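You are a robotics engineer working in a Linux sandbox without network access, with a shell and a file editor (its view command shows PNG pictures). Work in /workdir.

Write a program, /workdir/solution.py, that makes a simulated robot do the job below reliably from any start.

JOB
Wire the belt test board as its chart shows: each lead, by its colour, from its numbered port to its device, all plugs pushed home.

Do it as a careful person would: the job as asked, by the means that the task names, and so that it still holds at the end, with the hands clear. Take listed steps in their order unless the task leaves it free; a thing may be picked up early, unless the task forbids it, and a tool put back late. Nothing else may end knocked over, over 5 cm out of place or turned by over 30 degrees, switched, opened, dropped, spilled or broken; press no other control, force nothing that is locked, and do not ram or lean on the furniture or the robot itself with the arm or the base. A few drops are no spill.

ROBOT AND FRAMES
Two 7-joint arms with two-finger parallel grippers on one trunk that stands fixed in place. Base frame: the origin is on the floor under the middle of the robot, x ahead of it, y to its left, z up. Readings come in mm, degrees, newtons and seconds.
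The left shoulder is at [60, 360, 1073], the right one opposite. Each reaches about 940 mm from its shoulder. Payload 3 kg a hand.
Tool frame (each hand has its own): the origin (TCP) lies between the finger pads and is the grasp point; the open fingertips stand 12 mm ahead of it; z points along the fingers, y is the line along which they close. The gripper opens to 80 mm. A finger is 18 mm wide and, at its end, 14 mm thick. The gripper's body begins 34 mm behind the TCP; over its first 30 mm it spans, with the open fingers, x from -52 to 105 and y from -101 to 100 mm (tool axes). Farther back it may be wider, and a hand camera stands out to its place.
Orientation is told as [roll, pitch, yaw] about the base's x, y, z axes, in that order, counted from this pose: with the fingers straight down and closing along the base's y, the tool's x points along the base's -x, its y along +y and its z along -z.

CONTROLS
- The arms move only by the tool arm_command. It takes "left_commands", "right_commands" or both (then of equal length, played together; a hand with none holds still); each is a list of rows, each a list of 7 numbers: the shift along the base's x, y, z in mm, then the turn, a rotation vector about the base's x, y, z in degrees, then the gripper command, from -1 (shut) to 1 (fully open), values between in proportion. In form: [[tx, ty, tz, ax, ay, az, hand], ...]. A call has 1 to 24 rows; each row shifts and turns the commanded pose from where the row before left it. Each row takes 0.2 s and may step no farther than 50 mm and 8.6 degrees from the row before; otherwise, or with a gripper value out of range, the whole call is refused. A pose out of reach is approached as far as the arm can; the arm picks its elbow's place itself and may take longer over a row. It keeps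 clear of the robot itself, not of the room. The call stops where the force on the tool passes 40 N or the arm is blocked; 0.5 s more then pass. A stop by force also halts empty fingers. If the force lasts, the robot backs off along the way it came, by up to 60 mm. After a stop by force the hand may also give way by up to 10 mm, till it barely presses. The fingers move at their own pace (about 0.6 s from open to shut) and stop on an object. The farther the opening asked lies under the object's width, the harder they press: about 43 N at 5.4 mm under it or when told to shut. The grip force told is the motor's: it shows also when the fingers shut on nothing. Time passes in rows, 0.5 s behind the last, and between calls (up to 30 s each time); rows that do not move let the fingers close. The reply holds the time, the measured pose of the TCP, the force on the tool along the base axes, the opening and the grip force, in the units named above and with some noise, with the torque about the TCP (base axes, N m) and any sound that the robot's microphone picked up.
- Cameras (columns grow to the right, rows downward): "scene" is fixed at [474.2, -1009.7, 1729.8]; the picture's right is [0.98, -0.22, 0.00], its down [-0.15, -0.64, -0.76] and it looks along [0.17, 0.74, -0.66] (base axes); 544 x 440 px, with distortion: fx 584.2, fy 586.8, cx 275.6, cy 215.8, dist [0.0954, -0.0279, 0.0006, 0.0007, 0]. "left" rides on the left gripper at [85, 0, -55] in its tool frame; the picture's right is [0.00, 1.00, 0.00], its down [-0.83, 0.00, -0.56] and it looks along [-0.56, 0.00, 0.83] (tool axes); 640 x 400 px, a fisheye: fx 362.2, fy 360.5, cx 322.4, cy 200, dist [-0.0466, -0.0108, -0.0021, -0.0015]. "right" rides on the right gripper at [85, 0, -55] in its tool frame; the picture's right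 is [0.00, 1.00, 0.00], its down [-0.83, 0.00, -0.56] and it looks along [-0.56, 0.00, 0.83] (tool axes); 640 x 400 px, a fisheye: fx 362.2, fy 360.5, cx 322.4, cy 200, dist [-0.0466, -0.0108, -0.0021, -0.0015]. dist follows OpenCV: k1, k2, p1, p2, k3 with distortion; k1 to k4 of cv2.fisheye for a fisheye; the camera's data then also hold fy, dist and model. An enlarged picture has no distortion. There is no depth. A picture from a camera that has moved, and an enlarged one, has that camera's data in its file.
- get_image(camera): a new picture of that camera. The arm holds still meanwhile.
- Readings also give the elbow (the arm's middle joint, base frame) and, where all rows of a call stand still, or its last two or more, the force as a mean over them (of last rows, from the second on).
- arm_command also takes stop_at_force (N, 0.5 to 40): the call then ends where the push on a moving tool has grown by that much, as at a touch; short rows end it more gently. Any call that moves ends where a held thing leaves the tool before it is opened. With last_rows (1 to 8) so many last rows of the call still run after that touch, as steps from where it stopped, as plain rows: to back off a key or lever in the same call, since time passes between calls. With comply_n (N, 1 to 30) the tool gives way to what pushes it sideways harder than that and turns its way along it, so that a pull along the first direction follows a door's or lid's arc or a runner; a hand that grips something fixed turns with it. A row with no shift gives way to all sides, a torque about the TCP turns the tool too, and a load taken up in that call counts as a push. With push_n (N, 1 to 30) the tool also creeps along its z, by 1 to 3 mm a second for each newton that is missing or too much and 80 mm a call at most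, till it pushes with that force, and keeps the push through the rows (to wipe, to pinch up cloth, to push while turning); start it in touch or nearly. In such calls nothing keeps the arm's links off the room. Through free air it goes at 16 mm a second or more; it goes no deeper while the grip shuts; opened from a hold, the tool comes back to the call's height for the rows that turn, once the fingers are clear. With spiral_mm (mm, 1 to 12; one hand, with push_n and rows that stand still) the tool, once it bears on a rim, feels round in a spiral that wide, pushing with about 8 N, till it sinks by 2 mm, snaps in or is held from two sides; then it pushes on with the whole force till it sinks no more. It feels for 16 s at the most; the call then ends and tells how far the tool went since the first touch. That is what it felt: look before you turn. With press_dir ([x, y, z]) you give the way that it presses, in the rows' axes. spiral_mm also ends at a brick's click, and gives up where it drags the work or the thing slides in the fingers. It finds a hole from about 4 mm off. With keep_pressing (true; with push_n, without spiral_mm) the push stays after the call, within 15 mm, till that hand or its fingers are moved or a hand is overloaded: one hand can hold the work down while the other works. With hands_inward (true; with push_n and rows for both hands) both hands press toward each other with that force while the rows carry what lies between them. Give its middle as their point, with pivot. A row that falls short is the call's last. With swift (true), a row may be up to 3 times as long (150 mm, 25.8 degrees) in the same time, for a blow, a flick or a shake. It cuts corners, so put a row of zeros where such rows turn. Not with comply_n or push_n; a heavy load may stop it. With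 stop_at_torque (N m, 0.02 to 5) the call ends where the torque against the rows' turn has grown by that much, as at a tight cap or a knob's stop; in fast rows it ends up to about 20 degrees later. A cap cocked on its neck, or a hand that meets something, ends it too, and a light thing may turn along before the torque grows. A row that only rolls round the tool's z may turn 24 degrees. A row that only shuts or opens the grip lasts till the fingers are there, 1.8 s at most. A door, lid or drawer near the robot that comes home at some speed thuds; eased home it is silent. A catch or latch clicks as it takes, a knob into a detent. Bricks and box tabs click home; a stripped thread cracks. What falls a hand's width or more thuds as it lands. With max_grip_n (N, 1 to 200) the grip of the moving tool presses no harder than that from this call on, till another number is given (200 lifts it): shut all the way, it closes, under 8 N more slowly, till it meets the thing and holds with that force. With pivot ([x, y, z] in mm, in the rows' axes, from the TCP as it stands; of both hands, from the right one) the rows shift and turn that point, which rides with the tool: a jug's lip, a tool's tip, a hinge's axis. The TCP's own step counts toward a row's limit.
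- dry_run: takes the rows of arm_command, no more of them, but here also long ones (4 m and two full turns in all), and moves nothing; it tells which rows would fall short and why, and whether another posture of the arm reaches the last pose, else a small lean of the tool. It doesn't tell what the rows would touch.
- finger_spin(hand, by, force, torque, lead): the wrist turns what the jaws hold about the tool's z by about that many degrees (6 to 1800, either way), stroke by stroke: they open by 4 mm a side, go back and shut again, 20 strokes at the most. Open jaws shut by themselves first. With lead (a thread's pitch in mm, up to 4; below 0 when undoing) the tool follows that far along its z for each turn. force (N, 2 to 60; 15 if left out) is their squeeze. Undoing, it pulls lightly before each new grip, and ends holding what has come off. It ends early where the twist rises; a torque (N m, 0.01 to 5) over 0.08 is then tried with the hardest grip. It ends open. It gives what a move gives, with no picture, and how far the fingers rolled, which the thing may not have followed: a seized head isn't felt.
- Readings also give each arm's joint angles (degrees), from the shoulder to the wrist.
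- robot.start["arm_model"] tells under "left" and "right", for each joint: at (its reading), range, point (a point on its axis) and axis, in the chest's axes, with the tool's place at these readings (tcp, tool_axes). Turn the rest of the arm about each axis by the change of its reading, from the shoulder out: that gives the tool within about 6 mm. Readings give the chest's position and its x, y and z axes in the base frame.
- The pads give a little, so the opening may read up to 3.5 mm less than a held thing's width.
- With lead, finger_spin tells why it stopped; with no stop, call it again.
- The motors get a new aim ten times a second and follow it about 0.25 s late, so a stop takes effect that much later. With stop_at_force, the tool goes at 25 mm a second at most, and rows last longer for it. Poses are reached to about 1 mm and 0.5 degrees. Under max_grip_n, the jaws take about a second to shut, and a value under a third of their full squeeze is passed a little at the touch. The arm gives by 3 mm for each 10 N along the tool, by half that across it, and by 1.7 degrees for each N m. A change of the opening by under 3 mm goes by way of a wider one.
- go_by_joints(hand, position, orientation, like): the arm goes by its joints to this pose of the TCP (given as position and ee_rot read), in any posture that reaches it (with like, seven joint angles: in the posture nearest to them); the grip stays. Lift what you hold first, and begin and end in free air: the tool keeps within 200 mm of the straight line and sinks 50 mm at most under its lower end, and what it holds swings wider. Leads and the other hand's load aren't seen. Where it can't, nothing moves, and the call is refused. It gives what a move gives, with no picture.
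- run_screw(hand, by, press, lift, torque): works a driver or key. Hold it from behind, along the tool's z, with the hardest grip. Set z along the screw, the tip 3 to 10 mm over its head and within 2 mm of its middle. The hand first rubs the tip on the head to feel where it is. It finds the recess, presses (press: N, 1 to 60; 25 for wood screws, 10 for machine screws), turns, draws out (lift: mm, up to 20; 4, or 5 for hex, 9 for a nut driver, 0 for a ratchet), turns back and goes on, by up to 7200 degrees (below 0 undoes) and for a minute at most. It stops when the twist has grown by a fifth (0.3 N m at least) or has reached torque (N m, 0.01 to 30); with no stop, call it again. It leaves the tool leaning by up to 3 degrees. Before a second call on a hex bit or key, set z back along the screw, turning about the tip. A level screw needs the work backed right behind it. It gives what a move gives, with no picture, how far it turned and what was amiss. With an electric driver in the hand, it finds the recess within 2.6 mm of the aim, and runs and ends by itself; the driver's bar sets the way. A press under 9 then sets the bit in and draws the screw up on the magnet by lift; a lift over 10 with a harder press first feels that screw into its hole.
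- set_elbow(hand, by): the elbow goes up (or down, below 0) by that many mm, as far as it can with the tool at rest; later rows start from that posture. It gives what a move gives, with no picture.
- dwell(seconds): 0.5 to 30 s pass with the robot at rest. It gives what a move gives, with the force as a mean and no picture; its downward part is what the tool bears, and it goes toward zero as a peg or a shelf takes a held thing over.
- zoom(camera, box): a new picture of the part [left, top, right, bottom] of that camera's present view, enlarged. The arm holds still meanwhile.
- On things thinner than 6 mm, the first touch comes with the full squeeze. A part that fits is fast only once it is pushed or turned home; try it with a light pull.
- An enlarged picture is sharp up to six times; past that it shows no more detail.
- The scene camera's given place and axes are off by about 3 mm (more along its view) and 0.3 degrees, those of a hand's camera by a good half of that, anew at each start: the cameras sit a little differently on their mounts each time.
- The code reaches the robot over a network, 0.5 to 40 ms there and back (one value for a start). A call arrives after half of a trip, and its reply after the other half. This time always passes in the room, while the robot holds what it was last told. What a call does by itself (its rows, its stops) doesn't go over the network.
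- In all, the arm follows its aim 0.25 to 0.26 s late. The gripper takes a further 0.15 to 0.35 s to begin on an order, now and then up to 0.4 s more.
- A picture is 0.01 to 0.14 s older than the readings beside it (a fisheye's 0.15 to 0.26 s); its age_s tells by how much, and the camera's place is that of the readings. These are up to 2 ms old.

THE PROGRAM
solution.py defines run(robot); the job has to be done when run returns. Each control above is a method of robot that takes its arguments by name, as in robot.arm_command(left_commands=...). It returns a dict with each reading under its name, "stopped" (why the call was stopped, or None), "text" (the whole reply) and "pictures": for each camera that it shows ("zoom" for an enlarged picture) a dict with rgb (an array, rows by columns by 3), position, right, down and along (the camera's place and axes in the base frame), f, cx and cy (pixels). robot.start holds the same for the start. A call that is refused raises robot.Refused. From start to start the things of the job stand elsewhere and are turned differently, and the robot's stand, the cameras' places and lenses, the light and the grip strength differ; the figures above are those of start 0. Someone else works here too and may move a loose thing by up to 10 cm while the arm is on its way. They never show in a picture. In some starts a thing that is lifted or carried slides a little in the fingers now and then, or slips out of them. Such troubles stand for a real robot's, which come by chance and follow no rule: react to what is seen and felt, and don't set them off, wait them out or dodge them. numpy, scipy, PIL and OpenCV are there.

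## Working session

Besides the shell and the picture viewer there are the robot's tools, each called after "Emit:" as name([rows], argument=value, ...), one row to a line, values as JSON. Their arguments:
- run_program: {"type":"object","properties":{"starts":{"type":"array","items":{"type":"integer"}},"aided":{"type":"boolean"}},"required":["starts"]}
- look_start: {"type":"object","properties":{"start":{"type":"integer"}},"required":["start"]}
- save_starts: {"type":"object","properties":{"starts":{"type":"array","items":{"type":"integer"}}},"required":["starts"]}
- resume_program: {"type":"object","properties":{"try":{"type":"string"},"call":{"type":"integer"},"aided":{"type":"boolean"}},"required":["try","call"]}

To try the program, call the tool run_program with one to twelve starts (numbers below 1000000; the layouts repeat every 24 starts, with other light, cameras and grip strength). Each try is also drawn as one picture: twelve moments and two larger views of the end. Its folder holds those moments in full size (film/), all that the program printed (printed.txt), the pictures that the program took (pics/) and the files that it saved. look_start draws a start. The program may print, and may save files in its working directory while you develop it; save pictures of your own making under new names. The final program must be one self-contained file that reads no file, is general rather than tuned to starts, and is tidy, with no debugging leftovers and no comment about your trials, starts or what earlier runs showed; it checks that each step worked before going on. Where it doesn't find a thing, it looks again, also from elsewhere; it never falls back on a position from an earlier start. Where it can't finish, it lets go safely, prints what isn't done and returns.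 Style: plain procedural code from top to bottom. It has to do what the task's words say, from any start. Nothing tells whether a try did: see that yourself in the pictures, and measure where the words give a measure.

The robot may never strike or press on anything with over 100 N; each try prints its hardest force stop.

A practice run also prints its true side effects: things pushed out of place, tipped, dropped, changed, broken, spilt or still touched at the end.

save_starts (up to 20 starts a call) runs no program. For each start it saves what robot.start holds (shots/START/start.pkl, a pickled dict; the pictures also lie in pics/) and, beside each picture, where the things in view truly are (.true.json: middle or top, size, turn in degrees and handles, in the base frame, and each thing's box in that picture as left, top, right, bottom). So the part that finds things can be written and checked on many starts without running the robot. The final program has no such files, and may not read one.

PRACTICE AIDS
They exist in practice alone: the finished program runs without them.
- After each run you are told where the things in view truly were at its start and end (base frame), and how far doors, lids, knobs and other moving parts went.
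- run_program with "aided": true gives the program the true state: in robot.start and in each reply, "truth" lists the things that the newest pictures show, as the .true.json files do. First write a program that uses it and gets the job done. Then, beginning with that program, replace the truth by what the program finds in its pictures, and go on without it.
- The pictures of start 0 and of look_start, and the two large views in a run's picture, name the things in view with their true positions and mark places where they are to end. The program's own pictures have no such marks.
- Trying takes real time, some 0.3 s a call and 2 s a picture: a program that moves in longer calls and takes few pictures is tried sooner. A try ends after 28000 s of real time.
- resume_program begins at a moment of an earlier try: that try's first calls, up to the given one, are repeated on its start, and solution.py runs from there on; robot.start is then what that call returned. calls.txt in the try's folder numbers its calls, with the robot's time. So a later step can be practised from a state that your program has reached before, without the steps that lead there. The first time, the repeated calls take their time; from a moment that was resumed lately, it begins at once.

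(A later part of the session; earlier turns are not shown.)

```bash
cd /workdir && cat src/d_survey.py
```

```text
# ---------------------------------------------------------------- seeing the leads

# The bench in front of the board is mapped on a grid of points 1 mm apart.
MAP = np.mgrid[-BENCH_DEPTH:0, -BENCH_SIDE:BENCH_SIDE, 0:1][..., 0].transpose(1, 2, 0).astype(float)


def cell(points):
    """The map's row and column at points; beyond the map, those of its rim."""
    return (np.clip(np.rint(points[..., 0] + BENCH_DEPTH), 0, BENCH_DEPTH - 1).astype(int),
            np.clip(np.rint(points[..., 1] + BENCH_SIDE), 0, 2 * BENCH_SIDE - 1).astype(int))


def spread(places, yaws, ahead, aside):
    """For each place and yaw, the points that lie so far ahead of it and to its left."""
    yaws = np.asarray(yaws, float)[..., None]
    return (np.asarray(places)[..., None, :] + heading(yaws) * np.asarray(ahead)[..., None]
            + heading(yaws + 90) * np.asarray(aside)[..., None])


def patch(ahead, aside):
    """All pairs of the two ranges, as two flat arrays."""
    return [grid.ravel() for grid in np.meshgrid(ahead, aside)]


def plug_radius(along):
    return np.interp(along, *np.transpose(PLUG_OUTLINE[::-1]))


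def seated_plugs(job):
    """The colour and socket of each plug that is in, from left to right."""
    return sorted(((colour, y) for colour in COLOURS for y in job.plugged[colour]), key=lambda plug: -plug[1])


def open_sockets(job, colour):
    return [y for y in job.wiring[colour] if y not in job.plugged[colour]]


def paint(job, masks, hand, pic, part):
    """Brings a part of the leads' maps up to date from a picture.

    Near the board a finished lead hangs in the air; it is marked wherever it may be."""
    points = MAP[part]
    heights = np.clip(0.5 * (points[:, :1] + 150), 0, 45) * [0, 0, 1]
    pixels = [project(pic, points + [0, 0, 6.0] + share * heights) for share in (0, 0.33, 0.66, 1)]
    in_view = ((pixels[0] > 2) & (pixels[0] < np.array(pic.grey.shape[::-1]) - 3)).all(-1)
    for colour, mask in hue_masks(pic, job.white[hand]).items():
        for y in job.plugged[colour]:
            ends = face_points([y - 10, y + 10], SOCKET_Z + np.array([-10.0, 10])).reshape(-1, 3)
            outline = project(pic, np.concatenate([ends, ends - [48, 0, 0]])).astype(np.int32)
            cv2.fillConvexPoly(mask, cv2.convexHull(outline), 0)
        shown = np.max([ndimage.map_coordinates(mask, at.T[::-1], order=1)
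                        for at in (pixels[:1] if open_sockets(job, colour) else pixels)], 0)
        masks[colour][part] = np.where(in_view, shown, masks[colour][part])
        masks[colour][-6:] = 0


def all_but(masks, colour):
    return np.max([masks[other] for other in COLOURS if other != colour], 0)


def find_plugs(masks, colour, count):
    """Up to count loose plugs of a colour, the clearest first."""
    own, others = cv2.GaussianBlur(masks[colour], (0, 0), 0.8), all_but(masks, colour)
    along, aside = patch(np.arange(-38.0, 12, 1.5), np.arange(-12.0, 12.1, 1.5))
    depth = np.minimum(plug_radius(along) + 0.5 - np.abs(aside), PLUG_OUTLINE[0][0] + 1.0 - along)
    weight = np.clip(depth / 2.5, -1, 1) * (depth > -6)
    along, aside, weight = along[weight != 0], aside[weight != 0], weight[weight != 0]

    def best_fit(place, yaws, shifts):
        places = spread(place, yaws, *shifts)
        at = cell(places[:, :, None, :2] + spread(np.zeros(3), yaws, along, aside)[:, None, :, :2])
        scores = (2 * own[at] - 1 + 1.4 * others[at] * (weight > 0)) @ weight / np.abs(weight).sum()
        k, j = np.unravel_index(scores.argmax(), scores.shape)
        return Record(colour=colour, place=places[k, j], yaw=yaws[k], score=scores[k, j])

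    thickness = cv2.distanceTransform((own > 0.5).astype(np.uint8), cv2.DIST_L2, 5)
    found = []
    while thickness.max() > 4.2 and len(found) < 10:
        row, column = np.unravel_index(thickness.argmax(), thickness.shape)
        cv2.circle(thickness, (int(column), int(row)), 14, 0, -1)
        rough = best_fit(MAP[row, column], np.arange(-180.0, 180, 8), patch(np.arange(-2.0, 21, 2), [-2.0, 0, 2]))
        found.append(best_fit(rough.place, rough.yaw + np.arange(-9.0, 10, 1.5),
                              patch(np.arange(-2.0, 3), np.arange(-2.1, 2.2, 0.7))))
    plugs = []
    for plug in sorted(found, key=lambda plug: -plug.score):
        body = plug.place - 9 * heading(plug.yaw)
        if plug.score > 0.6 and all(np.linalg.norm(body - (p.place - 9 * heading(p.yaw))) > 12 for p in plugs):
            plugs.append(plug)
    return plugs[:count]


def joined(mask):
    """A lead's map in black and white, with the places joined where it leaves the map and comes back."""
    own = (mask > 0.4).astype(np.uint8)
    for rim in (own[0], own[:, 0], own[:, -1]):
        rim[:] = np.maximum.accumulate(rim) & np.maximum.accumulate(rim[::-1])[::-1]
    return own


def times_covered(mask):
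    """How many times other things lie across a lead."""
    areas = cv2.connectedComponentsWithStats(cv2.dilate(joined(mask), np.ones((2, 2), np.uint8)))[2][1:, 4]
    return max(int((areas > 50).sum()) - 1, 0)


def cable_distance(masks, colour, start):
    """A map of the distance along a lead from start; it bridges places where something covers the lead."""
    own = joined(masks[colour])
    covered = (all_but(masks, colour) > 0.2) & (cv2.dilate(own, np.ones((31, 31), np.uint8)) > 0)
    way = cv2.dilate(own | covered, np.ones((5, 5), np.uint8))
    rows, columns = np.nonzero(own)
    reached, steps = np.zeros_like(own), np.zeros(own.shape, np.uint16)
    if len(rows):
        nearest = np.argmin(np.hypot(rows - cell(start)[0], columns - cell(start)[1]))
        reached[rows[nearest], columns[nearest]] = 1
    shapes = [cv2.getStructuringElement(shape, (3, 3)) for shape in (cv2.MORPH_CROSS, cv2.MORPH_RECT)]
    for step in range(int(2 * HALF_LEAD) + 40):
        steps += reached
        reached = cv2.dilate(reached, shapes[step % 2]) & way
    return np.where((steps > 0) & (masks[colour] > 0.4), steps.max() - steps.astype(float), np.inf)


def loose_plugs(job, masks, colour):
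    """A lead's plugs that are still to be plugged in.

    Each comes with the distances along its cable, the hinge in the middle of the lead and the side to which
    the lead bends there."""
    count = len(open_sockets(job, colour))
    plugs = find_plugs(masks, colour, count) if count else []
    for plug in plugs:
        plug.distance = cable_distance(masks, colour, plug.place)
        off_middle = np.abs(plug.distance - HALF_LEAD)
        plug.hinge = MAP[off_middle <= off_middle.min() + 8].mean(0)
        ends = [other.place for other in plugs if other is not plug] or [MAP[masks[colour] > 0.4].mean(0)]
        plug.side = 1 if np.cross(plug.hinge - plug.place, ends[0] - plug.hinge)[2] < 0 else -1
    return plugs


def plug_depth(pic, pixels, middle, axis):
    """How deep each pixel's line of sight cuts into a plug's coloured part; below zero it passes by."""
    along = np.unique([*np.arange(-35.5, 3.7, 2.0), *np.transpose(PLUG_OUTLINE)[0]])
    lines, offset = rays(pic, pixels), pic.position - middle
    reach = (along - offset @ axis) / (lines @ axis)[:, None]
    off_axis = offset + reach[..., None] * lines[:, None] - along[:, None] * axis
    return (plug_radius(along) - np.linalg.norm(off_axis, axis=-1)).max(1)


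def fit_plug(job, hand, colour, pic, expected, yaw, doubt):
    """The middle and axis of a plug in a close picture, or None.

    doubt tells how far it may be off the expected pose: in x, y, z, pitch and yaw."""
    mask = cv2.GaussianBlur(hue_masks(pic, job.white[hand])[colour], (0, 0), 2.0)
    pixels = np.stack(patch(np.arange(120, mask.shape[1] - 120, 6), np.arange(3, mask.shape[0], 6)), -1)
    shown = mask[pixels[:, 1], pixels[:, 0]]

    def plug(x):
        return expected + x[:3], tool_axes(yaw + x[4], x[3]) @ [-1.0, 0, 0]

    def before_cable(x):
        middle, axis = plug(x)
        tail, front = project(pic, [middle + (PLUG_OUTLINE[-1][0] + 3) * axis, middle])
        return (pixels - tail) @ (front - tail) > 0

    def misses(x, softness, near):
        fill = 0.5 + 0.5 * np.tanh(plug_depth(pic, pixels[near], *plug(x)) / softness)
        return np.concatenate([fill - shown[near], x / doubt])

    x = np.zeros(5)
    for softness, band in ((1.5, 9.0), (0.7, 3.0), (0.35, 1.5)):
        near = (np.abs(plug_depth(pic, pixels, *plug(x))) < band) & before_cable(x)
        x = optimize.least_squares(misses, x, args=(softness, near), loss="soft_l1", f_scale=0.3,
                                   xtol=1e-3, ftol=1e-4).x
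    depth = plug_depth(pic, pixels, *plug(x))
    inside, outside = shown[depth > 0.7], shown[(depth < -0.7) & (depth > -2.5) & before_cable(x)]
    contrast = inside.mean() - outside.mean() if len(inside) and len(outside) else 0.0
    DEBUG("fit", x.round(2), round(contrast, 2), held=(pic, pixels, depth))
    return plug(x) if contrast > 0.6 else None


def held_plug(job, hand, colour):
    """The middle and axis of the plug that the hand holds toward the board, or None."""
    place, (yaw, _, roll) = pose(job, hand)
    expected = place + tool_axes(yaw, 0.0, roll) @ [4 - GRIP_BACK, 0, GRASP_Z - PLUG_RADIUS]
    return fit_plug(job, hand, colour, look(job, hand, (215, 190, 425, 400)), expected, yaw, [12, 2, 6, 2, 3])


def short_of_home(job, colour, socket):
    """How far a plug stands out of its socket, seen from close by; None if it isn't in it."""
    hand = server(job, socket)
    park(job, OTHER[hand])
    home = np.array([SEATED_X, socket, SOCKET_Z])
    grip_width(job, hand, 80)
    travel(job, hand, np.array([-45.0, socket, LOOK_Z + 10]), 0.0, rest=SETTLE)
    plug = fit_plug(job, hand, colour, look(job, hand, (240, 110, 400, 270)), home, 0.0, [6, 0.2, 0.02, 3, 3])
    DEBUG("inspect", colour, round(socket), plug and round(home[0] - plug[0][0], 2), truth=(job, colour, socket))
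    return home[0] - plug[0][0] if plug and home[0] - plug[0][0] < PIN_LENGTH - 2 else None


def survey(job, first, shift):
    """Maps the leads from above and strikes off plugs that have come out of their sockets.

    The first hand looks at the middle and at its side, the other at its own."""
    park(job, OTHER[first])
    views = []
    for hand, aside in ((first, 0.0), (first, 290.0), (OTHER[first], 290.0)):
        aside = SIDE[hand] * aside + shift
        travel(job, hand, np.array([-180.0, aside, 250]), 0.0, -3.0, rest=2)
        views.append((hand, aside, look(job, hand)))
        unwind(job, hand)
    for colour, socket in seated_plugs(job):
        hand, _, pic = min(views, key=lambda view: abs(view[1] - socket))
        body = project(pic, spread([SEATED_X, socket, SOCKET_Z], 0.0, *patch(range(-18, -3, 2), range(-3, 4, 2))))
        shown = hue_masks(Record(rgb=sample(pic.rgb, body[None])), job.white[hand])[colour].mean()
        DEBUG("seated", colour, round(socket), round(shown, 2), truth=(job, colour, socket))
        if shown < 0.5 and short_of_home(job, colour, socket) is None:
            job.plugged[colour].remove(socket)
    masks = {colour: np.zeros(MAP.shape[:2], np.float32) for colour in COLOURS}
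    nearest = np.argmin([np.abs(MAP[..., 1] - aside) for _, aside, _ in views], 0)
    for k, (hand, _, pic) in enumerate(views):
        paint(job, masks, hand, pic, nearest == k)
    return masks
```

```bash
cd /workdir && cat src/e_plan.py
```

```text
# ---------------------------------------------------------------- where a hand can go

def wound_yaw(job, hand, places, yaws):
    """The yaws, counted on so that the wrist is nearest to the middle of its range."""
    middle = bearing(job, hand, places)[0] + SIDE[hand] * np.mean(WRIST_RANGE)
    return middle + wrap(yaws - middle)


def within_reach(job, hand, places, yaws, lean=LEAN, roll=0.0):
    """Whether the arm can take these poses in its ordinary posture."""
    ahead, aside, up = tool_axes(0.0, lean, roll)[:, 2]
    fingers = ahead * heading(yaws) + aside * heading(yaws + 90) + [0, 0, up]
    out = places - to_board(job, SHOULDER * [1, SIDE[hand], 1])
    wrist = out - 207 * fingers - 88 * unit(out - fingers * (out * fingers).sum(-1, keepdims=True))
    twist = SIDE[hand] * (wound_yaw(job, hand, places, yaws) - bearing(job, hand, places)[0])
    return (np.linalg.norm(wrist, axis=-1) < ARM_LENGTH) & (twist > WRIST_RANGE[0]) & (twist < WRIST_RANGE[1])


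def socket_roll(job, hand, socket):
    """The roll toward its own shoulder that lets a hand reach a socket on the robot's other side."""
    across = -SIDE[hand] * (job.origin[1] + socket)
    return -SIDE[hand] * float(np.clip((across - 45) / 4.5, 0, 12))


def serves(job, hand, socket, lean=LEAN + 6):
    """Whether the hand can push a plug home in that socket."""
    place = np.array([SEATED_X - 4, socket, SOCKET_Z + 6])
    return within_reach(job, hand, place, 0.0, lean, socket_roll(job, hand, socket))


def server(job, socket):
    """The hand whose shoulder is nearer to a socket."""
    return min(HANDS, key=lambda hand: bearing(job, hand, np.array([0.0, socket, 0]))[1])


def hand_points(places, yaws, widths):
    """Points on the underside of the hand at these poses and openings."""
    parts = [(*patch([-13, 13], np.linspace(-90, 90, 13)), 33), (*patch([-20, 0, 20], [-105, -92, 92, 105]), 45),
             (*patch([30, 52], [-14, 0, 14]), 45), (*patch([-70, -88, -105], [-22, 0, 22]), 42),
             (*patch([-9, 9], [-27, 27]), 25), (*patch([-9, 9], [-15.5, -1, 1, 15.5]), -12)]
    ahead, aside = (np.concatenate([part[k] for part in parts]).astype(float) for k in (0, 1))
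    up = np.concatenate([np.full(len(part[0]), float(part[2])) for part in parts])
    aside = aside + np.sign(aside) * (up < 30) * np.reshape(widths, (-1, 1)) / 2
    cos, sin = np.cos(np.radians(LEAN)), np.sin(np.radians(LEAN))
    return spread(places, yaws, ahead * cos - up * sin, aside) + np.outer(ahead * sin + up * cos, [0, 0, 1])


def is_clear(job, places, yaws, widths=30.0):
    """Whether the hand keeps off the board, the plugs in it and the cable right behind them."""
    x, y, z = np.moveaxis(hand_points(places, yaws, widths), -1, 0)
    ys = [socket.y for socket in job.sockets]
    beyond = np.maximum(min(ys) - y, y - max(ys))
    clash = (beyond < 55) & ((x > 25) | (x > -5) & (z < BOX_HEIGHT)) | (beyond < 75) & (x > -11) & (z < 8)
    clash |= (y > HAND_ROOM[1]) | (y < -HAND_ROOM[-1])
    behind = np.clip(-50 - x, 0, None)
    low = (behind < 40) & (z < SOCKET_Z + PLUG_RADIUS + 4 - 0.7 * behind)
    for _, socket in seated_plugs(job):
        clash |= low & (np.abs(y - socket) < PLUG_RADIUS + 6 + 0.4 * behind)
    return ~clash.any(1)


# ---------------------------------------------------------------- choosing a grasp

def plug_map(plugs):
    """Where these plugs lie, their bare ends included."""
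    filled = np.zeros(MAP.shape[:2], bool)
    for plug in plugs:
        for along, radius in (((-24.0, PLUG_TIP - PIN_LENGTH), PLUG_RADIUS), ((0.0, PLUG_TIP), 4.0)):
            shape = patch(np.arange(*along, 0.5), np.arange(-radius, radius, 0.5))
            filled[cell(spread(plug.place, plug.yaw, *shape))] = True
    return filled


def clutter_map(job, masks, plugs):
    """What lies on the bench: 1 for the cable of a loose lead, 3 for plugs and for finished leads."""
    cables = np.max([mask * (1 if open_sockets(job, colour) else 3) for colour, mask in masks.items()], 0)
    return np.where(plug_map(plugs), np.float32(3), cables)


def holds(plug, errand):
    """Where to hold a plug's body or cable for an errand: places, yaws and distances back from its middle."""
    if errand.kind == "wire":
        back = GRIP_BACK + np.array([0.0, 4, -4])
        return plug.place - back[:, None] * heading(plug.yaw), np.full(len(back), plug.yaw), back
    places, yaws, back = np.zeros((0, 3)), np.zeros(0), np.zeros(0)
    points, distance = MAP[np.isfinite(plug.distance)], plug.distance[np.isfinite(plug.distance)]
    for along in range(125, 256, 10) if errand.kind == "pull" else range(38, 129, 9):
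        ring = points[np.abs(distance - along) < 1.5]
        while len(ring):
            here = np.linalg.norm(ring - ring[0], axis=1) < 7
            near = (np.linalg.norm(points - ring[here].mean(0), axis=1) < 11) & (np.abs(distance - along) < 14)
            ring = ring[~here]
            if 50 < near.sum() < 185:
                offsets = points[near] - points[near].mean(0)
                line = np.linalg.svd(offsets, full_matrices=False)[2][0]
                line *= -np.sign((offsets @ line) @ distance[near]) or 1
                for turn in (0, 180) if errand.kind == "pull" else (0,):
                    places = np.vstack([places, points[near].mean(0)])
                    yaws, back = np.append(yaws, direction(line) + turn), np.append(back, along)
    return places, yaws, back


def grasps(job, masks, plugs, plug, errand):
    """Ways to take hold of a plug or its cable, with what they cost in risk, as a record of arrays."""
    clutter = clutter_map(job, masks, plugs)
    places, yaws, back = holds(plug, errand)
    k, skew, shift = (grid.ravel() for grid in np.meshgrid(
        np.arange(len(back)), [0, 15, -15, 30, -30, 43, -43, 57, -57], [0, 3, -3, 8, -8, 17, -17]))
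    on_body = back[k] < 20
    radius = np.where(on_body, PLUG_RADIUS, CABLE_RADIUS + 0.8)
    width = 2 * (10 * np.tan(np.radians(np.abs(skew))) + radius / np.cos(np.radians(skew)) + 4 + np.abs(shift))
    fits = (width <= 80) & ~(on_body & (np.abs(skew) > 45))
    k, skew, shift, on_body, width = (a[fits] for a in (k, skew, shift, on_body, width))
    yaw = yaws[k] + skew
    place = places[k] + shift[:, None] * heading(yaw + 90) + [0, 0, GRASP_Z]

    ahead, aside = patch(np.arange(-10.0, 11, 2.5), np.arange(-1.0, 17, 2.5))
    under = sum(clutter[cell(spread(place, yaw, ahead, side * (aside + width[:, None] / 2)))].sum(1)
                for side in (1, -1))
    ahead, aside = patch(np.arange(-9.0, 10, 3), np.linspace(-0.5, 0.5, 21))
    between = cell(spread(place, yaw, ahead, aside * width[:, None]))
    own = np.abs(ndimage.minimum_filter(plug.distance, 5)[between] - back[k, None]) < 25 + np.abs(skew[:, None]) / 2
    own |= on_body[:, None] & ndimage.maximum_filter(plug_map([plug]), 3)[between]
    own &= ~plug_map([other for other in plugs if other is not plug])[between]
    caught = (clutter[between] * ~own).sum(1) * width / 40
    cost = 0.22 * under + 0.6 * caught + (skew / 25) ** 2 + np.abs(shift) / 9
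    cost += np.clip(-place[:, 0] - (BENCH_DEPTH - 15), 0, None) / np.where(on_body, 1, 12)
    cost += NO_WAY * ~is_clear(job, place, yaw, width)
    for miss in job.misses:
        if miss.plug.colour == plug.colour:
            apart = np.linalg.norm(place - miss.place, axis=1)
            cost += 2.0 * ((np.abs(wrap(yaw - miss.yaw)) < 25) & (apart < 14))
            cost += 2.5 * ((apart < 35) & (on_body == miss.on_body))
    return Record(place=place, yaw=yaw, skew=skew, width=width, back=back[k], on_body=on_body, cost=cost)


def pull_facing(plugs, plug, places, yaws, side):
    """The hand's yaw at the end of a pull to that side, with the lead's plugs trailing straight behind it."""
    trailing = np.mean([other.place for other in plugs if other.colour == plug.colour], 0) - places
    return yaws + wrap(-90.0 * side - direction(trailing))


def best_grasp(job, ways, plugs, plug, errand, hand):
    """The hand's cheapest grasp for an errand. A direct grasp takes a plug to its socket without laying it down."""
    yaw = wound_yaw(job, hand, ways.place, ways.yaw)
    direct = errand.kind == "wire" and serves(job, hand, errand.socket)
    cost = ways.cost + NO_WAY * ~within_reach(job, hand, ways.place, yaw)
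    if errand.kind == "pull":
        facing = pull_facing(plugs, plug, ways.place, yaw, errand.side)
        cost += np.abs(ways.back - HALF_LEAD) / 30 + np.clip(np.abs(facing) - 95, 0, None) / 5
        cost += np.abs(facing - ways.skew) / 30
    elif errand.kind == "shift":
        cost += ways.back / 45
    else:
        cost += np.abs(ways.back - GRIP_BACK) / 5 + np.clip(np.abs(yaw) - 110, 0, None) / 40
    if not len(cost):
        return Record(cost=NO_WAY)
    k = cost.argmin()
    return Record(cost=cost[k], plug=plug, errand=errand, hand=hand, direct=direct, place=ways.place[k],
                  yaw=yaw[k], width=ways.width[k], back=ways.back[k], on_body=ways.on_body[k])


# ---------------------------------------------------------------- choosing where things go

def crowding(job, masks, plugs, colour, spots, yaws, blur=10):
    """The cost of laying a plug at these spots, from the other leads that lie there."""
    clutter = clutter_map(job, {**masks, colour: 0 * masks[colour]}, [plug for plug in plugs if plug.colour != colour])
    around = spread(spots, yaws, *patch([-18.0, 4.0], [-16.0, 0, 16]))
    return 45 * cv2.GaussianBlur(clutter, (0, 0), blur)[cell(around)].mean(1)


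def used_before(job, colour, spots):
    """How often a plug of that lead has been laid near these spots."""
    return sum(np.linalg.norm(spots - place, axis=1) < 35 for own, place in job.laid if own == colour)


def ready_pose(job, hand, socket):
    """Where and how the hand waits with a plug for that socket."""
    return np.array([-68.0, socket, CARRY_Z]), 0.0, LEAN, socket_roll(job, hand, socket)


def anchor_of(job, plugs, plug, socket):
    """The place at which the lead's other half stays while this plug goes to a socket; None if it needs a tow."""
    if job.plugged[plug.colour]:
        return np.array([-50.0, job.plugged[plug.colour][0], 0.0])
    for other in plugs:
        if (other.colour == plug.colour and abs(other.place[1] - plug.place[1]) > 200
                and abs(plug.place[1] - socket) < 170 and 230 < abs(other.place[1] - socket) < 410):
            return other.place
    return None


def tow_plan(job, masks, plugs, colour, bend, hand, socket):
    """How to tow a lead to a socket so that its other plug comes to lie well.

    It names that plug's spot, the hand's top place, and the place before the bench where the lead comes free
    if it hangs over an edge. The lead folds most readily to the side to which it bends of itself."""
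    span, side = patch(np.arange(220.0, 411, 10), [1, -1])
    spot = np.stack([np.full_like(span, REST_X), socket + side * span, np.full_like(span, GRASP_Z)], -1)
    top = np.stack([np.full_like(span, TOW_X), socket + side * (1.17 * span), np.full_like(span, TOW_Z)], -1)
    cost = np.clip(330 - span, 0, None) / 25 + np.abs(span - 340) / 80 + 2.0 * (side != bend)
    cost += 0.6 * crowding(job, masks, plugs, colour, spot, 60.0 * side, 22) + 2.0 * used_before(job, colour, spot)
    cost += NO_WAY * ~(within_reach(job, hand, top, 0.0, TOW_LEAN) & (side * top[:, 1] < HAND_ROOM[1] - 110)
                       & within_reach(job, hand, *ready_pose(job, hand, socket)))
    k = cost.argmin()
    own = np.vstack([MAP[masks[colour] > 0.5], [0.0, socket, 0.0]])
    inside = np.minimum(own[:, 0] + BENCH_DEPTH + 1, own[:, 1] + BENCH_SIDE)
    outside = np.array([-BENCH_DEPTH - 60.0, np.clip(own[inside.argmin(), 1], 15 - BENCH_SIDE, HAND_ROOM[1] - 130), 130])
    missing = sum(plug.colour == colour for plug in plugs) < len(open_sockets(job, colour))
    return Record(cost=cost[k], spot=spot[k], top=top[k], outside=outside, overhanging=missing and inside.min() < 4)


def shift_target(job, masks, plugs, grasp):
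    """Where to take a pinched cable so that its plug swings away from the lead's other half and lies free."""
    plug = grasp.plug
    turn = -plug.side * np.arange(12.0, 33, 4)
    spot = at_height(plug.place, GRASP_Z) + HALF_LEAD * (heading(plug.yaw + turn) - heading(plug.yaw))
    pivot = grasp.place - (HALF_LEAD - grasp.back) * heading(grasp.yaw)
    place = pivot + (HALF_LEAD - grasp.back) * heading(grasp.yaw + turn * (1 + grasp.back / 160))
    cost = np.abs(turn) / 16 + 0.5 * crowding(job, masks, plugs, plug.colour, spot, plug.yaw + turn)
    cost += sum(2.0 * ~is_clear(job, spot, plug.yaw + turn + skew) for skew in (-30, 0, 30))
    cost += 2.0 * used_before(job, plug.colour, spot)
    good = (np.minimum(spot[:, 0], place[:, 0]) > 45 - BENCH_DEPTH) & (spot[:, 0] < -25)
    good &= (np.abs(spot[:, 1]) < BENCH_SIDE - 45) & is_clear(job, place, grasp.yaw + turn)
    cost += NO_WAY * ~(good & within_reach(job, grasp.hand, place, grasp.yaw + turn))
    k = cost.argmin()
    return Record(cost=cost[k], spot=spot[k], place=place[k], yaw=grasp.yaw + turn[k])


def relay_spot(job, masks, plugs, grasp, anchor):
    """Where to lay a plug so that a hand can take it to its socket: its place and yaw, or None.

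    anchor is the place by which the lead's other half stays."""
    colour, socket = grasp.plug.colour, grasp.errand.socket
    x, y, yaw = (grid.ravel() for grid in np.meshgrid(
        np.arange(-208.0, -111, 12), np.arange(-432.0, 433, 16), np.arange(-105.0, 106, 15)))
    spot = np.stack([x, y, np.full_like(x, GRASP_Z)], -1)
    inward = np.array([10.0, 0, 0])
    takers = [hand for hand in HANDS if serves(job, hand, socket) and abs(socket_roll(job, hand, socket)) < 8]
    good = within_reach(job, grasp.hand, spot, yaw)
    good &= np.any([within_reach(job, hand, spot + inward, yaw - 15) & within_reach(job, hand, spot + inward, yaw + 15)
                    for hand in takers], 0)
    good[good] = is_clear(job, spot[good], yaw[good])
    if not good.any():
        return None
    spot, yaw = spot[good], yaw[good]
    cost = np.abs(spot[:, 0] + 165) / 40 + np.abs(spot[:, 1] - socket) / 300
    cost += sum(2.0 * ~is_clear(job, spot + inward, yaw + turn) for turn in (-20, 20))
    cost += crowding(job, masks, plugs, colour, spot, yaw) + 2.0 * used_before(job, colour, spot)
    hinge = spot - HALF_LEAD * heading(yaw)
    span = np.linalg.norm((hinge - anchor)[:, :2], axis=1)
    cost += np.clip(np.abs(hinge[:, 0] + 150) - 75, 0, None) / 15
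    cost += np.clip(span - 190, 0, None) / 15 + np.clip(150 - span, 0, None) / 60
    cost += np.clip(1.5 - np.abs(spot[:, 1] - anchor[1]) / 50, 0, None)
    return spot[cost.argmin()], yaw[cost.argmin()]


def pull_target(masks, plugs, grasp):
    """Where to take a pinched cable so that its lead lies straight in a free lane at the side: place and yaw."""
    plug, side = grasp.plug, grasp.errand.side
    own = np.array([other.place for other in plugs if other.colour == plug.colour])
    others = all_but(masks, plug.colour) * (side * MAP[..., 1] > grasp.errand.limit - 30)
    lane = min(PULL_LANES, key=lambda x: (others * np.exp(-((MAP[..., 0] - x) / 45) ** 2)).sum() / 6
               + abs(x - own[:, 0].mean()))
    length = np.linalg.norm(own - grasp.place, axis=1).max()
    out = min(grasp.errand.limit + PULL_LANES[lane] + length, HAND_ROOM[side] - 110)
    aside = np.clip(plug.place[0] - own[:, 0].mean(), -22, 22) * (grasp.back < HALF_LEAD - 25)
    return np.array([lane + aside, side * out, GRASP_Z]), pull_facing(plugs, plug, grasp.place, grasp.yaw, side)


# ---------------------------------------------------------------- choosing what to do

def loop_limit(job, colour, side):
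    """How far to that side the lead's loop claims the bench once it is plugged in."""
    return max(side * y for y in job.wiring[colour]) + 45


def pull_errand(job, colour, side):
    """The errand to pull a lead to its side, past the loops of as many others as there is room for."""
    limits = [loop_limit(job, other, side) for other in COLOURS if other != colour and open_sockets(job, other)]
    limits = [limit for limit in limits if limit + HALF_LEAD + 140 < HAND_ROOM[side]]
    return Record(kind="pull", side=side, limit=max(limits)) if limits and job.pulls[colour] < 3 else None


def leads_in_way(job, masks, colour):
    """The untouched leads on which this one's loop would come to lie, each with the errand that clears it or None."""
    y = MAP[0, :, 1]
    claimed = (y < loop_limit(job, colour, 1) - 15) & (-y < loop_limit(job, colour, -1) - 15)
    found = {}
    for other in COLOURS:
        amount = (masks[other] > 0.5).sum(0)
        if other != colour and not job.plugged[other] and amount[claimed].sum() > 60:
            middle = y @ amount / amount.sum()
            errand = abs(middle) > 170 and pull_errand(job, other, int(np.sign(middle)))
            found[other] = errand if errand and errand.limit >= loop_limit(job, colour, errand.side) else None
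    return found


def lead_cost(job, masks, plugs, colour):
    """How unwise it is to wire this lead next. A begun lead comes first; then one that lies on top and in front."""
    cost = 2.0 * sum(miss.plug.colour == colour for miss in job.misses)
    if job.plugged[colour]:
        return cost - 60
    cost += 3.0 * min(times_covered(masks[colour]), 3) - 10.0 * (colour in [own for own, _ in job.laid[-1:]])
    cost += np.mean([plug.place[0] for plug in plugs if plug.colour == colour]) / 50
    return cost + sum(4 if errand else 30 for errand in leads_in_way(job, masks, colour).values())


def cheapest(options):
    """Of grasps, each with an extra cost, the cheapest that is possible, or None."""
    options = [(grasp.cost + extra, grasp) for grasp, extra in options if grasp.cost + extra < NO_WAY]
    return min(options, key=lambda option: option[0])[1] if options else None


def pull_grasp(job, masks, plugs, colour):
    """The grasp that clears another lead out of this one's way, or None."""
    errands = leads_in_way(job, masks, colour)
    options = []
    for plug in plugs:
        errand = errands.get(plug.colour)
        if errand:
            hand = "left" if errand.side > 0 else "right"
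            options.append((best_grasp(job, grasps(job, masks, plugs, plug, errand), plugs, plug, errand, hand),
                            4 * times_covered(masks[plug.colour]) - errand.side * plug.hinge[1] / 100))
    return cheapest(options)


def wiring_grasp(job, masks, plugs, colour):
    """The grasp that best brings one of this lead's plugs toward one of its sockets, or None.

    A lead that is loose at both ends might slide off the bench, so it is seldom laid down on the way."""
    options = []
    for plug in (plug for plug in plugs if plug.colour == colour):
        ways = grasps(job, masks, plugs, plug, Record(kind="wire"))
        for socket, hand in product(open_sockets(job, colour), HANDS):
            grasp = best_grasp(job, ways, plugs, plug, Record(kind="wire", socket=socket), hand)
            extra = abs(socket_roll(job, hand, socket)) / 6 if grasp.direct else RELAY_COST
            if grasp.cost < NO_WAY and anchor_of(job, plugs, plug, socket) is None:
                extra += tow_plan(job, masks, plugs, colour, plug.side, hand, socket).cost + (3 if grasp.direct else 15)
            options.append((grasp, extra))
    return cheapest([(grasp, extra) for grasp, extra in options if grasp.cost < WORST_GRASP]) or cheapest(options)


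def shift_grasp(job, masks, plugs, colour):
    """The pinch of this lead's cable that best frees one of its plugs, or None."""
    errand = Record(kind="shift")
    options = []
    for plug in (plug for plug in plugs if plug.colour == colour):
        ways = grasps(job, masks, plugs, plug, errand)
        for grasp in (best_grasp(job, ways, plugs, plug, errand, hand) for hand in HANDS):
            if grasp.cost < NO_WAY:
                options.append((grasp, shift_target(job, masks, plugs, grasp).cost))
    return cheapest(options)


def next_step(job, masks, plugs):
    """The lead to work on now and the grasp to make. Without a grasp, the begun lead has to be laid anew."""
    colours = [colour for colour in COLOURS
               if len(job.plugged[colour]) == 1 or any(plug.colour == colour for plug in plugs)]
    DEBUG("leads", {c[0]: round(float(lead_cost(job, masks, plugs, c)), 1) for c in colours})
    for colour in sorted(colours, key=lambda colour: lead_cost(job, masks, plugs, colour)):
        grasp = wiring_grasp(job, masks, plugs, colour)
        if job.plugged[colour]:
            return colour, grasp if grasp and grasp.cost < WORST_GRASP else None
        if grasp is None or grasp.cost > FAIR_GRASP:
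            options = [(grasp, 0), (shift_grasp(job, masks, plugs, colour), 2 * sum(own == colour for own, _ in job.laid))]
            grasp = cheapest([option for option in options if option[0]])
        grasp = pull_grasp(job, masks, plugs, colour) or grasp
        if grasp:
            return grasp.plug.colour, grasp
    return None, None
```

```bash
cd /workdir && cat src/f_handle.py src/g_run.py
```

```text
# ---------------------------------------------------------------- handling

def travel(job, hand, place, yaw, lean=LEAN, rest=0):
    """Takes the empty hand to a pose over the bench, rising first where it is low. Returns whether it got there."""
    now, angles = pose(job, hand)
    waypoints = [(at_height(now, LOOK_Z), *angles)] if now[2] < LOOK_Z - 5 else []
    return move(job, hand, waypoints + [(place, yaw, lean)], rest=rest)


def grip_width(job, hand, width):
    """Sets the opening that the next rows ask for."""
    job.grip[hand] = float(np.clip(width / 40.0 - 1.0, -1.0, 1.0))


def set_gap(job, hand, width):
    grip_width(job, hand, width)
    play(job, hand, [np.zeros(6)])


def holds_plug(job, hand):
    return 11.5 < gap(job, hand) < 16


def look_closer(job, masks, plugs, grasp):
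    """Plans the grasp anew from right above it. None if things are no longer as they were seen."""
    hand, plug = grasp.hand, grasp.plug
    grip_width(job, hand, grasp.width)
    if not travel(job, hand, at_height(grasp.place, LOOK_Z), grasp.yaw, rest=2):
        return None
    offset = (MAP - grasp.place) @ turn_z(grasp.yaw)
    paint(job, masks, hand, look(job, hand), (np.abs(offset[..., 0] - 10) < 80) & (np.abs(offset[..., 1]) < 110))
    plugs[:] = [p for p in plugs if p.colour != plug.colour] + loose_plugs(job, masks, plug.colour)
    same = [p for p in plugs if p.colour == plug.colour and np.linalg.norm(p.place - plug.place) < 40]
    if not same:
        return None
    plug = min(same, key=lambda p: np.linalg.norm(p.place - plug.place))
    ways = grasps(job, masks, plugs, plug, grasp.errand)
    ways.cost += NO_WAY * (np.linalg.norm(ways.place - grasp.place, axis=1) > 45)
    closer = best_grasp(job, ways, plugs, plug, grasp.errand, hand)
    return closer if closer.cost < grasp.cost + 6 else None


def lower(job, hand, height):
    """Lowers the hand, slowly at the end, till it touches or is a little under that height. Returns what is left."""
    drop = pose(job, hand)[0][2] - height - 3.0
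    count = int(max(1, np.ceil(drop / 3.0)))
    play(job, hand, [[0, 0, -drop / count, 0, 0, 0]] * count + [[0, 0, -1.0, 0, 0, 0]] * 6, stop_at_force=4.0)
    return pose(job, hand)[0][2] - height


def take(job, grasp):
    """Goes down on the grasp and shuts the fingers. Returns whether they hold what was meant."""
    hand = grasp.hand
    over = grasp.place + [0, 0, 20]
    grip_width(job, hand, grasp.width)
    if not (move(job, hand, [(at_height(over, LOOK_Z), grasp.yaw, LEAN)])
            and move(job, hand, [(over, grasp.yaw, LEAN)], step=25.0)
            and trim(job, hand, over, grasp.yaw, LEAN, within=0.8)):
        return False
    short = lower(job, hand, GRASP_Z)
    DEBUG("lowered", round(short, 1), force(job, hand).round(1))
    if short > (7.0 if grasp.on_body else 3.5):
        return False
    play(job, hand, [[0, 0, 0.4 + 0.25 * max(force(job, hand)[2], 0), 0, 0, 0]])
    set_gap(job, hand, 0)
    DEBUG("shut", gap(job, hand), job.reading[hand + "_grip_force"], pose(job, hand)[0].round(1))
    return holds_plug(job, hand) if grasp.on_body else 0.8 < gap(job, hand) < 6


def take_seated(job, hand, socket, short=0.0):
    """Takes hold of a plug that stands in its socket, so far short of home. Returns whether the hand holds it."""
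    place = np.array([SEATED_X - GRIP_BACK + 3 - short, socket, SOCKET_Z + GRASP_Z - PLUG_RADIUS])
    park(job, OTHER[hand])
    grip_width(job, hand, 2 * PLUG_RADIUS + 11)
    if not (travel(job, hand, at_height(place, LOOK_Z), 0.0, rest=3)
            and move(job, hand, [(place + [0, 0, 22], 0.0, LEAN)], step=20.0)
            and trim(job, hand, place + [0, 0, 22], 0.0, LEAN)
            and move(job, hand, [(place, 0.0, LEAN)], step=3.0, stop_at_force=4.0)):
        return False
    set_gap(job, hand, 0)
    return holds_plug(job, hand)


def haul(job, hand, waypoints, step=25.0, **options):
    """Takes what the hand holds through waypoints. Returns whether it came along freely."""
    held = gap(job, hand)
    arrived = move(job, hand, waypoints, step=step, **options)
    DEBUG("carry", arrived, job.reading["stopped"], gap(job, hand), force(job, hand).round(1))
    return arrived and gap(job, hand) > max(0.5 * held, 0.8) and np.linalg.norm(force(job, hand)) < 8


def carry(job, hand, place, yaw, roll=0.0):
    """Lifts the held plug and takes it along the board to a pose. It turns late, so that the lead trails."""
    now, (now_yaw, _, now_roll) = pose(job, hand)
    run = place[1] - now[1]
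    late = yaw + np.sign(run) * np.clip(np.sign(run) * (now_yaw - yaw), 0, 70)
    first = np.array([np.clip(now[0], -180, -140), now[1] + np.clip(run / 3, -60, 60), place[2]])
    last = np.array([min(place[0], -110 - 2 * abs(roll)), place[1] - np.clip(run / 3, -50, 50), place[2]])
    return (haul(job, hand, [(at_height(now, max(now[2], 60)), now_yaw, LEAN, now_roll),
                             (first, (3 * now_yaw + late) / 4, LEAN)])
            and haul(job, hand, [(last, late, LEAN), (place, yaw, LEAN, roll)]))


def tow(job, hand, colour, plan, socket):
    """Lifts a lead by the held plug till its far plug just touches the bench, and lays it down toward a socket.

    A lead that hangs over an edge, or catches as it rises, is lifted in the open before the bench."""
    now, (yaw, _, _) = pose(job, hand)
    job.laid.append((colour, plan.spot))
    DEBUG("tow", round(plan.spot[1]), round(plan.cost, 1), plan.overhanging)
    ways = [at_height(now - back * heading(yaw), HALF_LEAD) for back in (90, 45, 0)]
    ways = [np.array([np.clip(way[0], -170, -110), *way[1:]]) for way in ways]
    way = next((way for way in ways if within_reach(job, hand, way, 0.6 * yaw, 2 * LEAN)), ways[-1])
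    top = (plan.top, 0.0, TOW_LEAN)
    guarded = dict(step=16.0, rest=3, stop_at_force=SNAG_FORCE)
    rise = [(at_height(now, max(now[2], 60)), yaw, LEAN)] + [(way, 0.6 * yaw, 2 * LEAN)] * (not plan.overhanging)
    lifted = haul(job, hand, rise, step=20.0) and not plan.overhanging and haul(job, hand, [top], **guarded)
    if not lifted and holds_plug(job, hand):
        DEBUG("outside", plan.outside.round(), pose(job, hand)[0].round())
        around = [(plan.outside, 0.0, LEAN), (at_height(plan.outside, TOW_Z + 45), 0.0, TOW_LEAN), top]
        lifted = haul(job, hand, around, **guarded)
    run = plan.top[1] - socket
    fall = [(np.array([TOW_X + 15, socket + 0.89 * run, TOW_Z - 40]), 0.0, TOW_LEAN),
            (np.array([TOW_X + 15, socket + 0.23 * run, TOW_Z - 12 - 0.6 * abs(run)]), 0.0, (TOW_LEAN + LEAN) / 2),
            ready_pose(job, hand, socket)]
    return lifted and haul(job, hand, fall, step=20.0)


def release(job, hand):
    """Opens the fingers and rises."""
    if job.grip[hand] < -0.95:
        set_gap(job, hand, max(gap(job, hand) + 12, 26))
    place, angles = pose(job, hand)
    if place[2] < LOOK_Z:
        off = place + tool_axes(angles[0], 0.0, angles[2]) @ [0, 0, -15.0]
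        back = np.array([-3.0 * abs(angles[2]), 0, 0])
        move(job, hand, [(off, *angles), (at_height(off, LOOK_Z), *angles), (at_height(off + back, LOOK_Z), *angles[:2])],
             step=25.0)


def let_go(job, hand):
    """Puts down what the hand holds, well inside the bench, and releases it."""
    place, (yaw, _, _) = pose(job, hand)
    if job.grip[hand] < -0.95 and gap(job, hand) > 0.8 and place[2] > 30:
        spot = np.array([np.clip(place[0], -215, -135 if place[2] > 45 else -40), place[1], place[2]])
        move(job, hand, [(spot, yaw, LEAN), (at_height(spot, min(place[2], 38)), yaw, LEAN)], step=20.0)
        lower(job, hand, GRASP_Z + 4)
    release(job, hand)


def pull_aside(job, masks, plugs, grasp):
    """Drags the lead by the held cable into a lane at the side of the bench, first away from its front edge.

    The hand stays low, since a lifted lead twists and rolls its plugs aside."""
    place, yaw = pull_target(masks, plugs, grasp)
    job.pulls[grasp.plug.colour] += 1
    up = at_height(grasp.place, DRAG_Z)
    inward = np.clip(min(PULL_LANES) - up[0], 0, None) * np.array([1.0, grasp.errand.side, 0])
    haul(job, grasp.hand, [(up, grasp.yaw, LEAN), (up + inward, grasp.yaw, LEAN), (at_height(place, DRAG_Z), yaw, LEAN)],
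         step=15.0)
    let_go(job, grasp.hand)


def shift(job, masks, plugs, grasp):
    """Swings the half of a lead whose cable the hand holds aside, flat over the bench."""
    target = shift_target(job, masks, plugs, grasp)
    DEBUG("shift", target.spot.round(), target.place.round(), round(target.cost, 1))
    job.laid.append((grasp.plug.colour, target.spot))
    if target.cost < NO_WAY:
        lift = [0, 0, 16]
        haul(job, grasp.hand, [(grasp.place + lift, grasp.yaw, LEAN), (target.place + lift, target.yaw, LEAN)], step=10.0)
    else:
        job.misses.append(grasp)
    let_go(job, grasp.hand)


def relay(job, masks, plugs, grasp, anchor):
    """Lays the held plug where a hand can take it to its socket."""
    hand, colour = grasp.hand, grasp.plug.colour
    target = relay_spot(job, masks, plugs, grasp, anchor)
    DEBUG("spot", target and (target[0].round(), target[1]))
    if target:
        spot, yaw = target
        if carry(job, hand, at_height(spot, CARRY_Z), yaw):
            haul(job, hand, [(spot + [0, 0, 20], yaw, LEAN)], step=18.0)
        job.laid.append((colour, spot))
    else:
        job.misses.append(grasp)
    let_go(job, hand)


def push(job, hand, spiral):
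    """Pushes toward the board, feeling round for the hole. Returns whether a plug was heard to snap in."""
    play(job, hand, [np.zeros(6)] * 3, push_n=PUSH_FORCE, press_dir=turn_z(job.board_yaw)[:, 0].tolist(), spiral_mm=spiral)
    return "snap" in job.reading["text"] or "click" in job.reading["text"]


def push_home(job, hand, mouth, lean, roll):
    """Pushes the held plug into a socket; with the hand at mouth, its tip is at the hole. Returns whether it is home."""
    before = mouth - [5.0, 0, 0]
    way = [(place, 0.0, lean, roll) for place in (at_height(before - [4.0, 0, 0], CARRY_Z - 8), before)]
    if not (move(job, hand, way, step=12.0) and trim(job, hand, *way[-1])):
        return False
    snapped = push(job, hand, 4.0)
    DEBUG("push", (pose(job, hand)[0] - mouth).round(1), force(job, hand).round(1), job.reading["stopped"], snapped)
    return snapped and (pose(job, hand)[0] - mouth)[0] > PIN_LENGTH - 3


def plug_in(job, hand, colour, socket):
    """Pushes the plug that the hand holds before a socket home and lets go. Returns whether it is home."""
    leans = np.array([lean for lean in LEAN + np.arange(-13.0, 15) if serves(job, hand, socket, lean)])
    ready = ready_pose(job, hand, socket)
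    roll = ready[-1]
    for _ in range(3):
        held = move(job, hand, [ready], step=20.0, rest=SETTLE) and held_plug(job, hand, colour)
        if not held:
            break
        place, angles = pose(job, hand)
        middle, axis = held
        level = angles[1] + np.degrees(np.arcsin(axis @ tool_axes(0.0, 0.0, roll)[:, 2]))
        lean = leans[np.abs(leans - level).argmin()]
        reach = tool_axes(0.0, lean, roll) @ tool_axes(*angles).T @ (middle + PLUG_TIP * axis - place)
        if abs(lean - level) > 8 or reach[0] < PIN_LENGTH + 11:
            break
        if push_home(job, hand, np.array([0.0, socket, SOCKET_Z]) - reach, lean, roll):
            job.plugged[colour].append(socket)
            release(job, hand)
            return True
        place, angles = pose(job, hand)
        drawn = np.array([-reach[0] - 8, place[1], place[2]])
        move(job, hand, [(drawn, *angles), (at_height(drawn, CARRY_Z - 8), *angles)], step=5.0)
    return False


def push_again(job, socket, short):
    """Takes a plug that stands short of home in its socket and pushes it in."""
    hand = server(job, socket)
    if take_seated(job, hand, socket, short):
        push(job, hand, 1.0)
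        DEBUG("again", pose(job, hand)[0].round(1), force(job, hand).round(1), job.reading["stopped"])
    release(job, hand)


def lay_anew(job, masks, plugs, colour):
    """Draws a begun lead's plug out again, tows the lead so that its other plug lies better, and plugs it back in."""
    socket = job.plugged[colour][0]
    hand = server(job, socket)
    plan = tow_plan(job, masks, plugs, colour, job.bends[colour], hand, socket)
    job.misses = [miss for miss in job.misses if miss.plug.colour != colour]
    if not take_seated(job, hand, socket):
        release(job, hand)
        return
    job.plugged[colour].clear()
    drawn = pose(job, hand)[0] - [PIN_LENGTH + 25, 0, 0]
    if not (haul(job, hand, [(drawn, 0.0, LEAN)], step=4.0) and tow(job, hand, colour, plan, socket)
            and plug_in(job, hand, colour, socket)):
        let_go(job, hand)


# ---------------------------------------------------------------- the job

def deliver(job, masks, plugs, grasp):
    """Takes the held plug to its socket and plugs it in, or else lays it down for a better grasp."""
    hand, plug, socket = grasp.hand, grasp.plug, grasp.errand.socket
    anchor = anchor_of(job, plugs, plug, socket)
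    if anchor is None:
        job.bends[plug.colour] = plug.side
        plan = tow_plan(job, masks, plugs, plug.colour, plug.side, hand, socket)
        anchor, arrived = plan.spot, tow(job, hand, plug.colour, plan, socket)
    else:
        place, yaw, _, roll = ready_pose(job, hand, socket)
        arrived = grasp.direct and carry(job, hand, place, yaw, roll)
    if arrived and grasp.direct and plug_in(job, hand, plug.colour, socket):
        return
    if gap(job, hand) > 0.8:
        relay(job, masks, plugs, grasp, anchor)
    else:
        release(job, hand)


def handle(job, masks, plugs, planned):
    """Makes a planned grasp and does its errand."""
    hand, errand = planned.hand, planned.errand
    park(job, OTHER[hand])
    grasp = look_closer(job, masks, plugs, planned)
    DEBUG("closer", plan=(job, masks, plugs, grasp))
    if grasp is None or not take(job, grasp):
        job.misses.append(grasp or planned)
        release(job, hand)
    elif errand.kind == "pull":
        pull_aside(job, masks, plugs, grasp)
    elif errand.kind == "shift":
        shift(job, masks, plugs, grasp)
    else:
        deliver(job, masks, plugs, grasp)


def all_home(job):
    """Looks closely at each plug and pushes in any that stands out. Returns whether all were home."""
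    home = True
    for colour, socket in seated_plugs(job):
        short = short_of_home(job, colour, socket)
        if short is None:
            job.plugged[colour].remove(socket)
        elif short > HOME_WITHIN:
            push_again(job, socket, short)
        home &= short is not None and short <= HOME_WITHIN
    return home


def wire(job):
    """Handles one plug after another till all are home."""
    hand, looks = "right", 0
    for _ in range(MOST_TURNS):
        if not any(open_sockets(job, colour) for colour in COLOURS):
            if all_home(job):
                return
            continue
        masks = survey(job, hand, SURVEY_SHIFTS[looks])
        plugs = [plug for colour in COLOURS for plug in loose_plugs(job, masks, colour)]
        colour, grasp = next_step(job, masks, plugs)
        DEBUG("plan", plan=(job, masks, plugs, grasp))
        if grasp:
            hand, looks = grasp.hand, 0
            handle(job, masks, plugs, grasp)
        elif colour and looks:
            looks = 0
            DEBUG("anew", colour)
            lay_anew(job, masks, plugs, colour)
        elif looks + 1 < len(SURVEY_SHIFTS):
            looks += 1
        else:
            raise GiveUp("no loose plug could be found and reached")
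    raise GiveUp("not all plugs could be brought home")


def run(robot):
    job = new_job(robot)
    try:
        park(job, "right")
        locate_board(job)
        study_board(job)
        wire(job)
        print("All leads are wired as the chart shows, and all plugs were seen to be home.")
    except (GiveUp, robot.Refused) as trouble:
        print("Stopped:", trouble)
        for colour in COLOURS:
            if len(job.plugged[colour]) < 2:
                print(f"Not done: {2 - len(job.plugged[colour])} of the {colour} lead's plugs.")
    for hand in HANDS:
        let_go(job, hand)
        park(job, hand)
    DEBUG("end", job.reading["t"])
```

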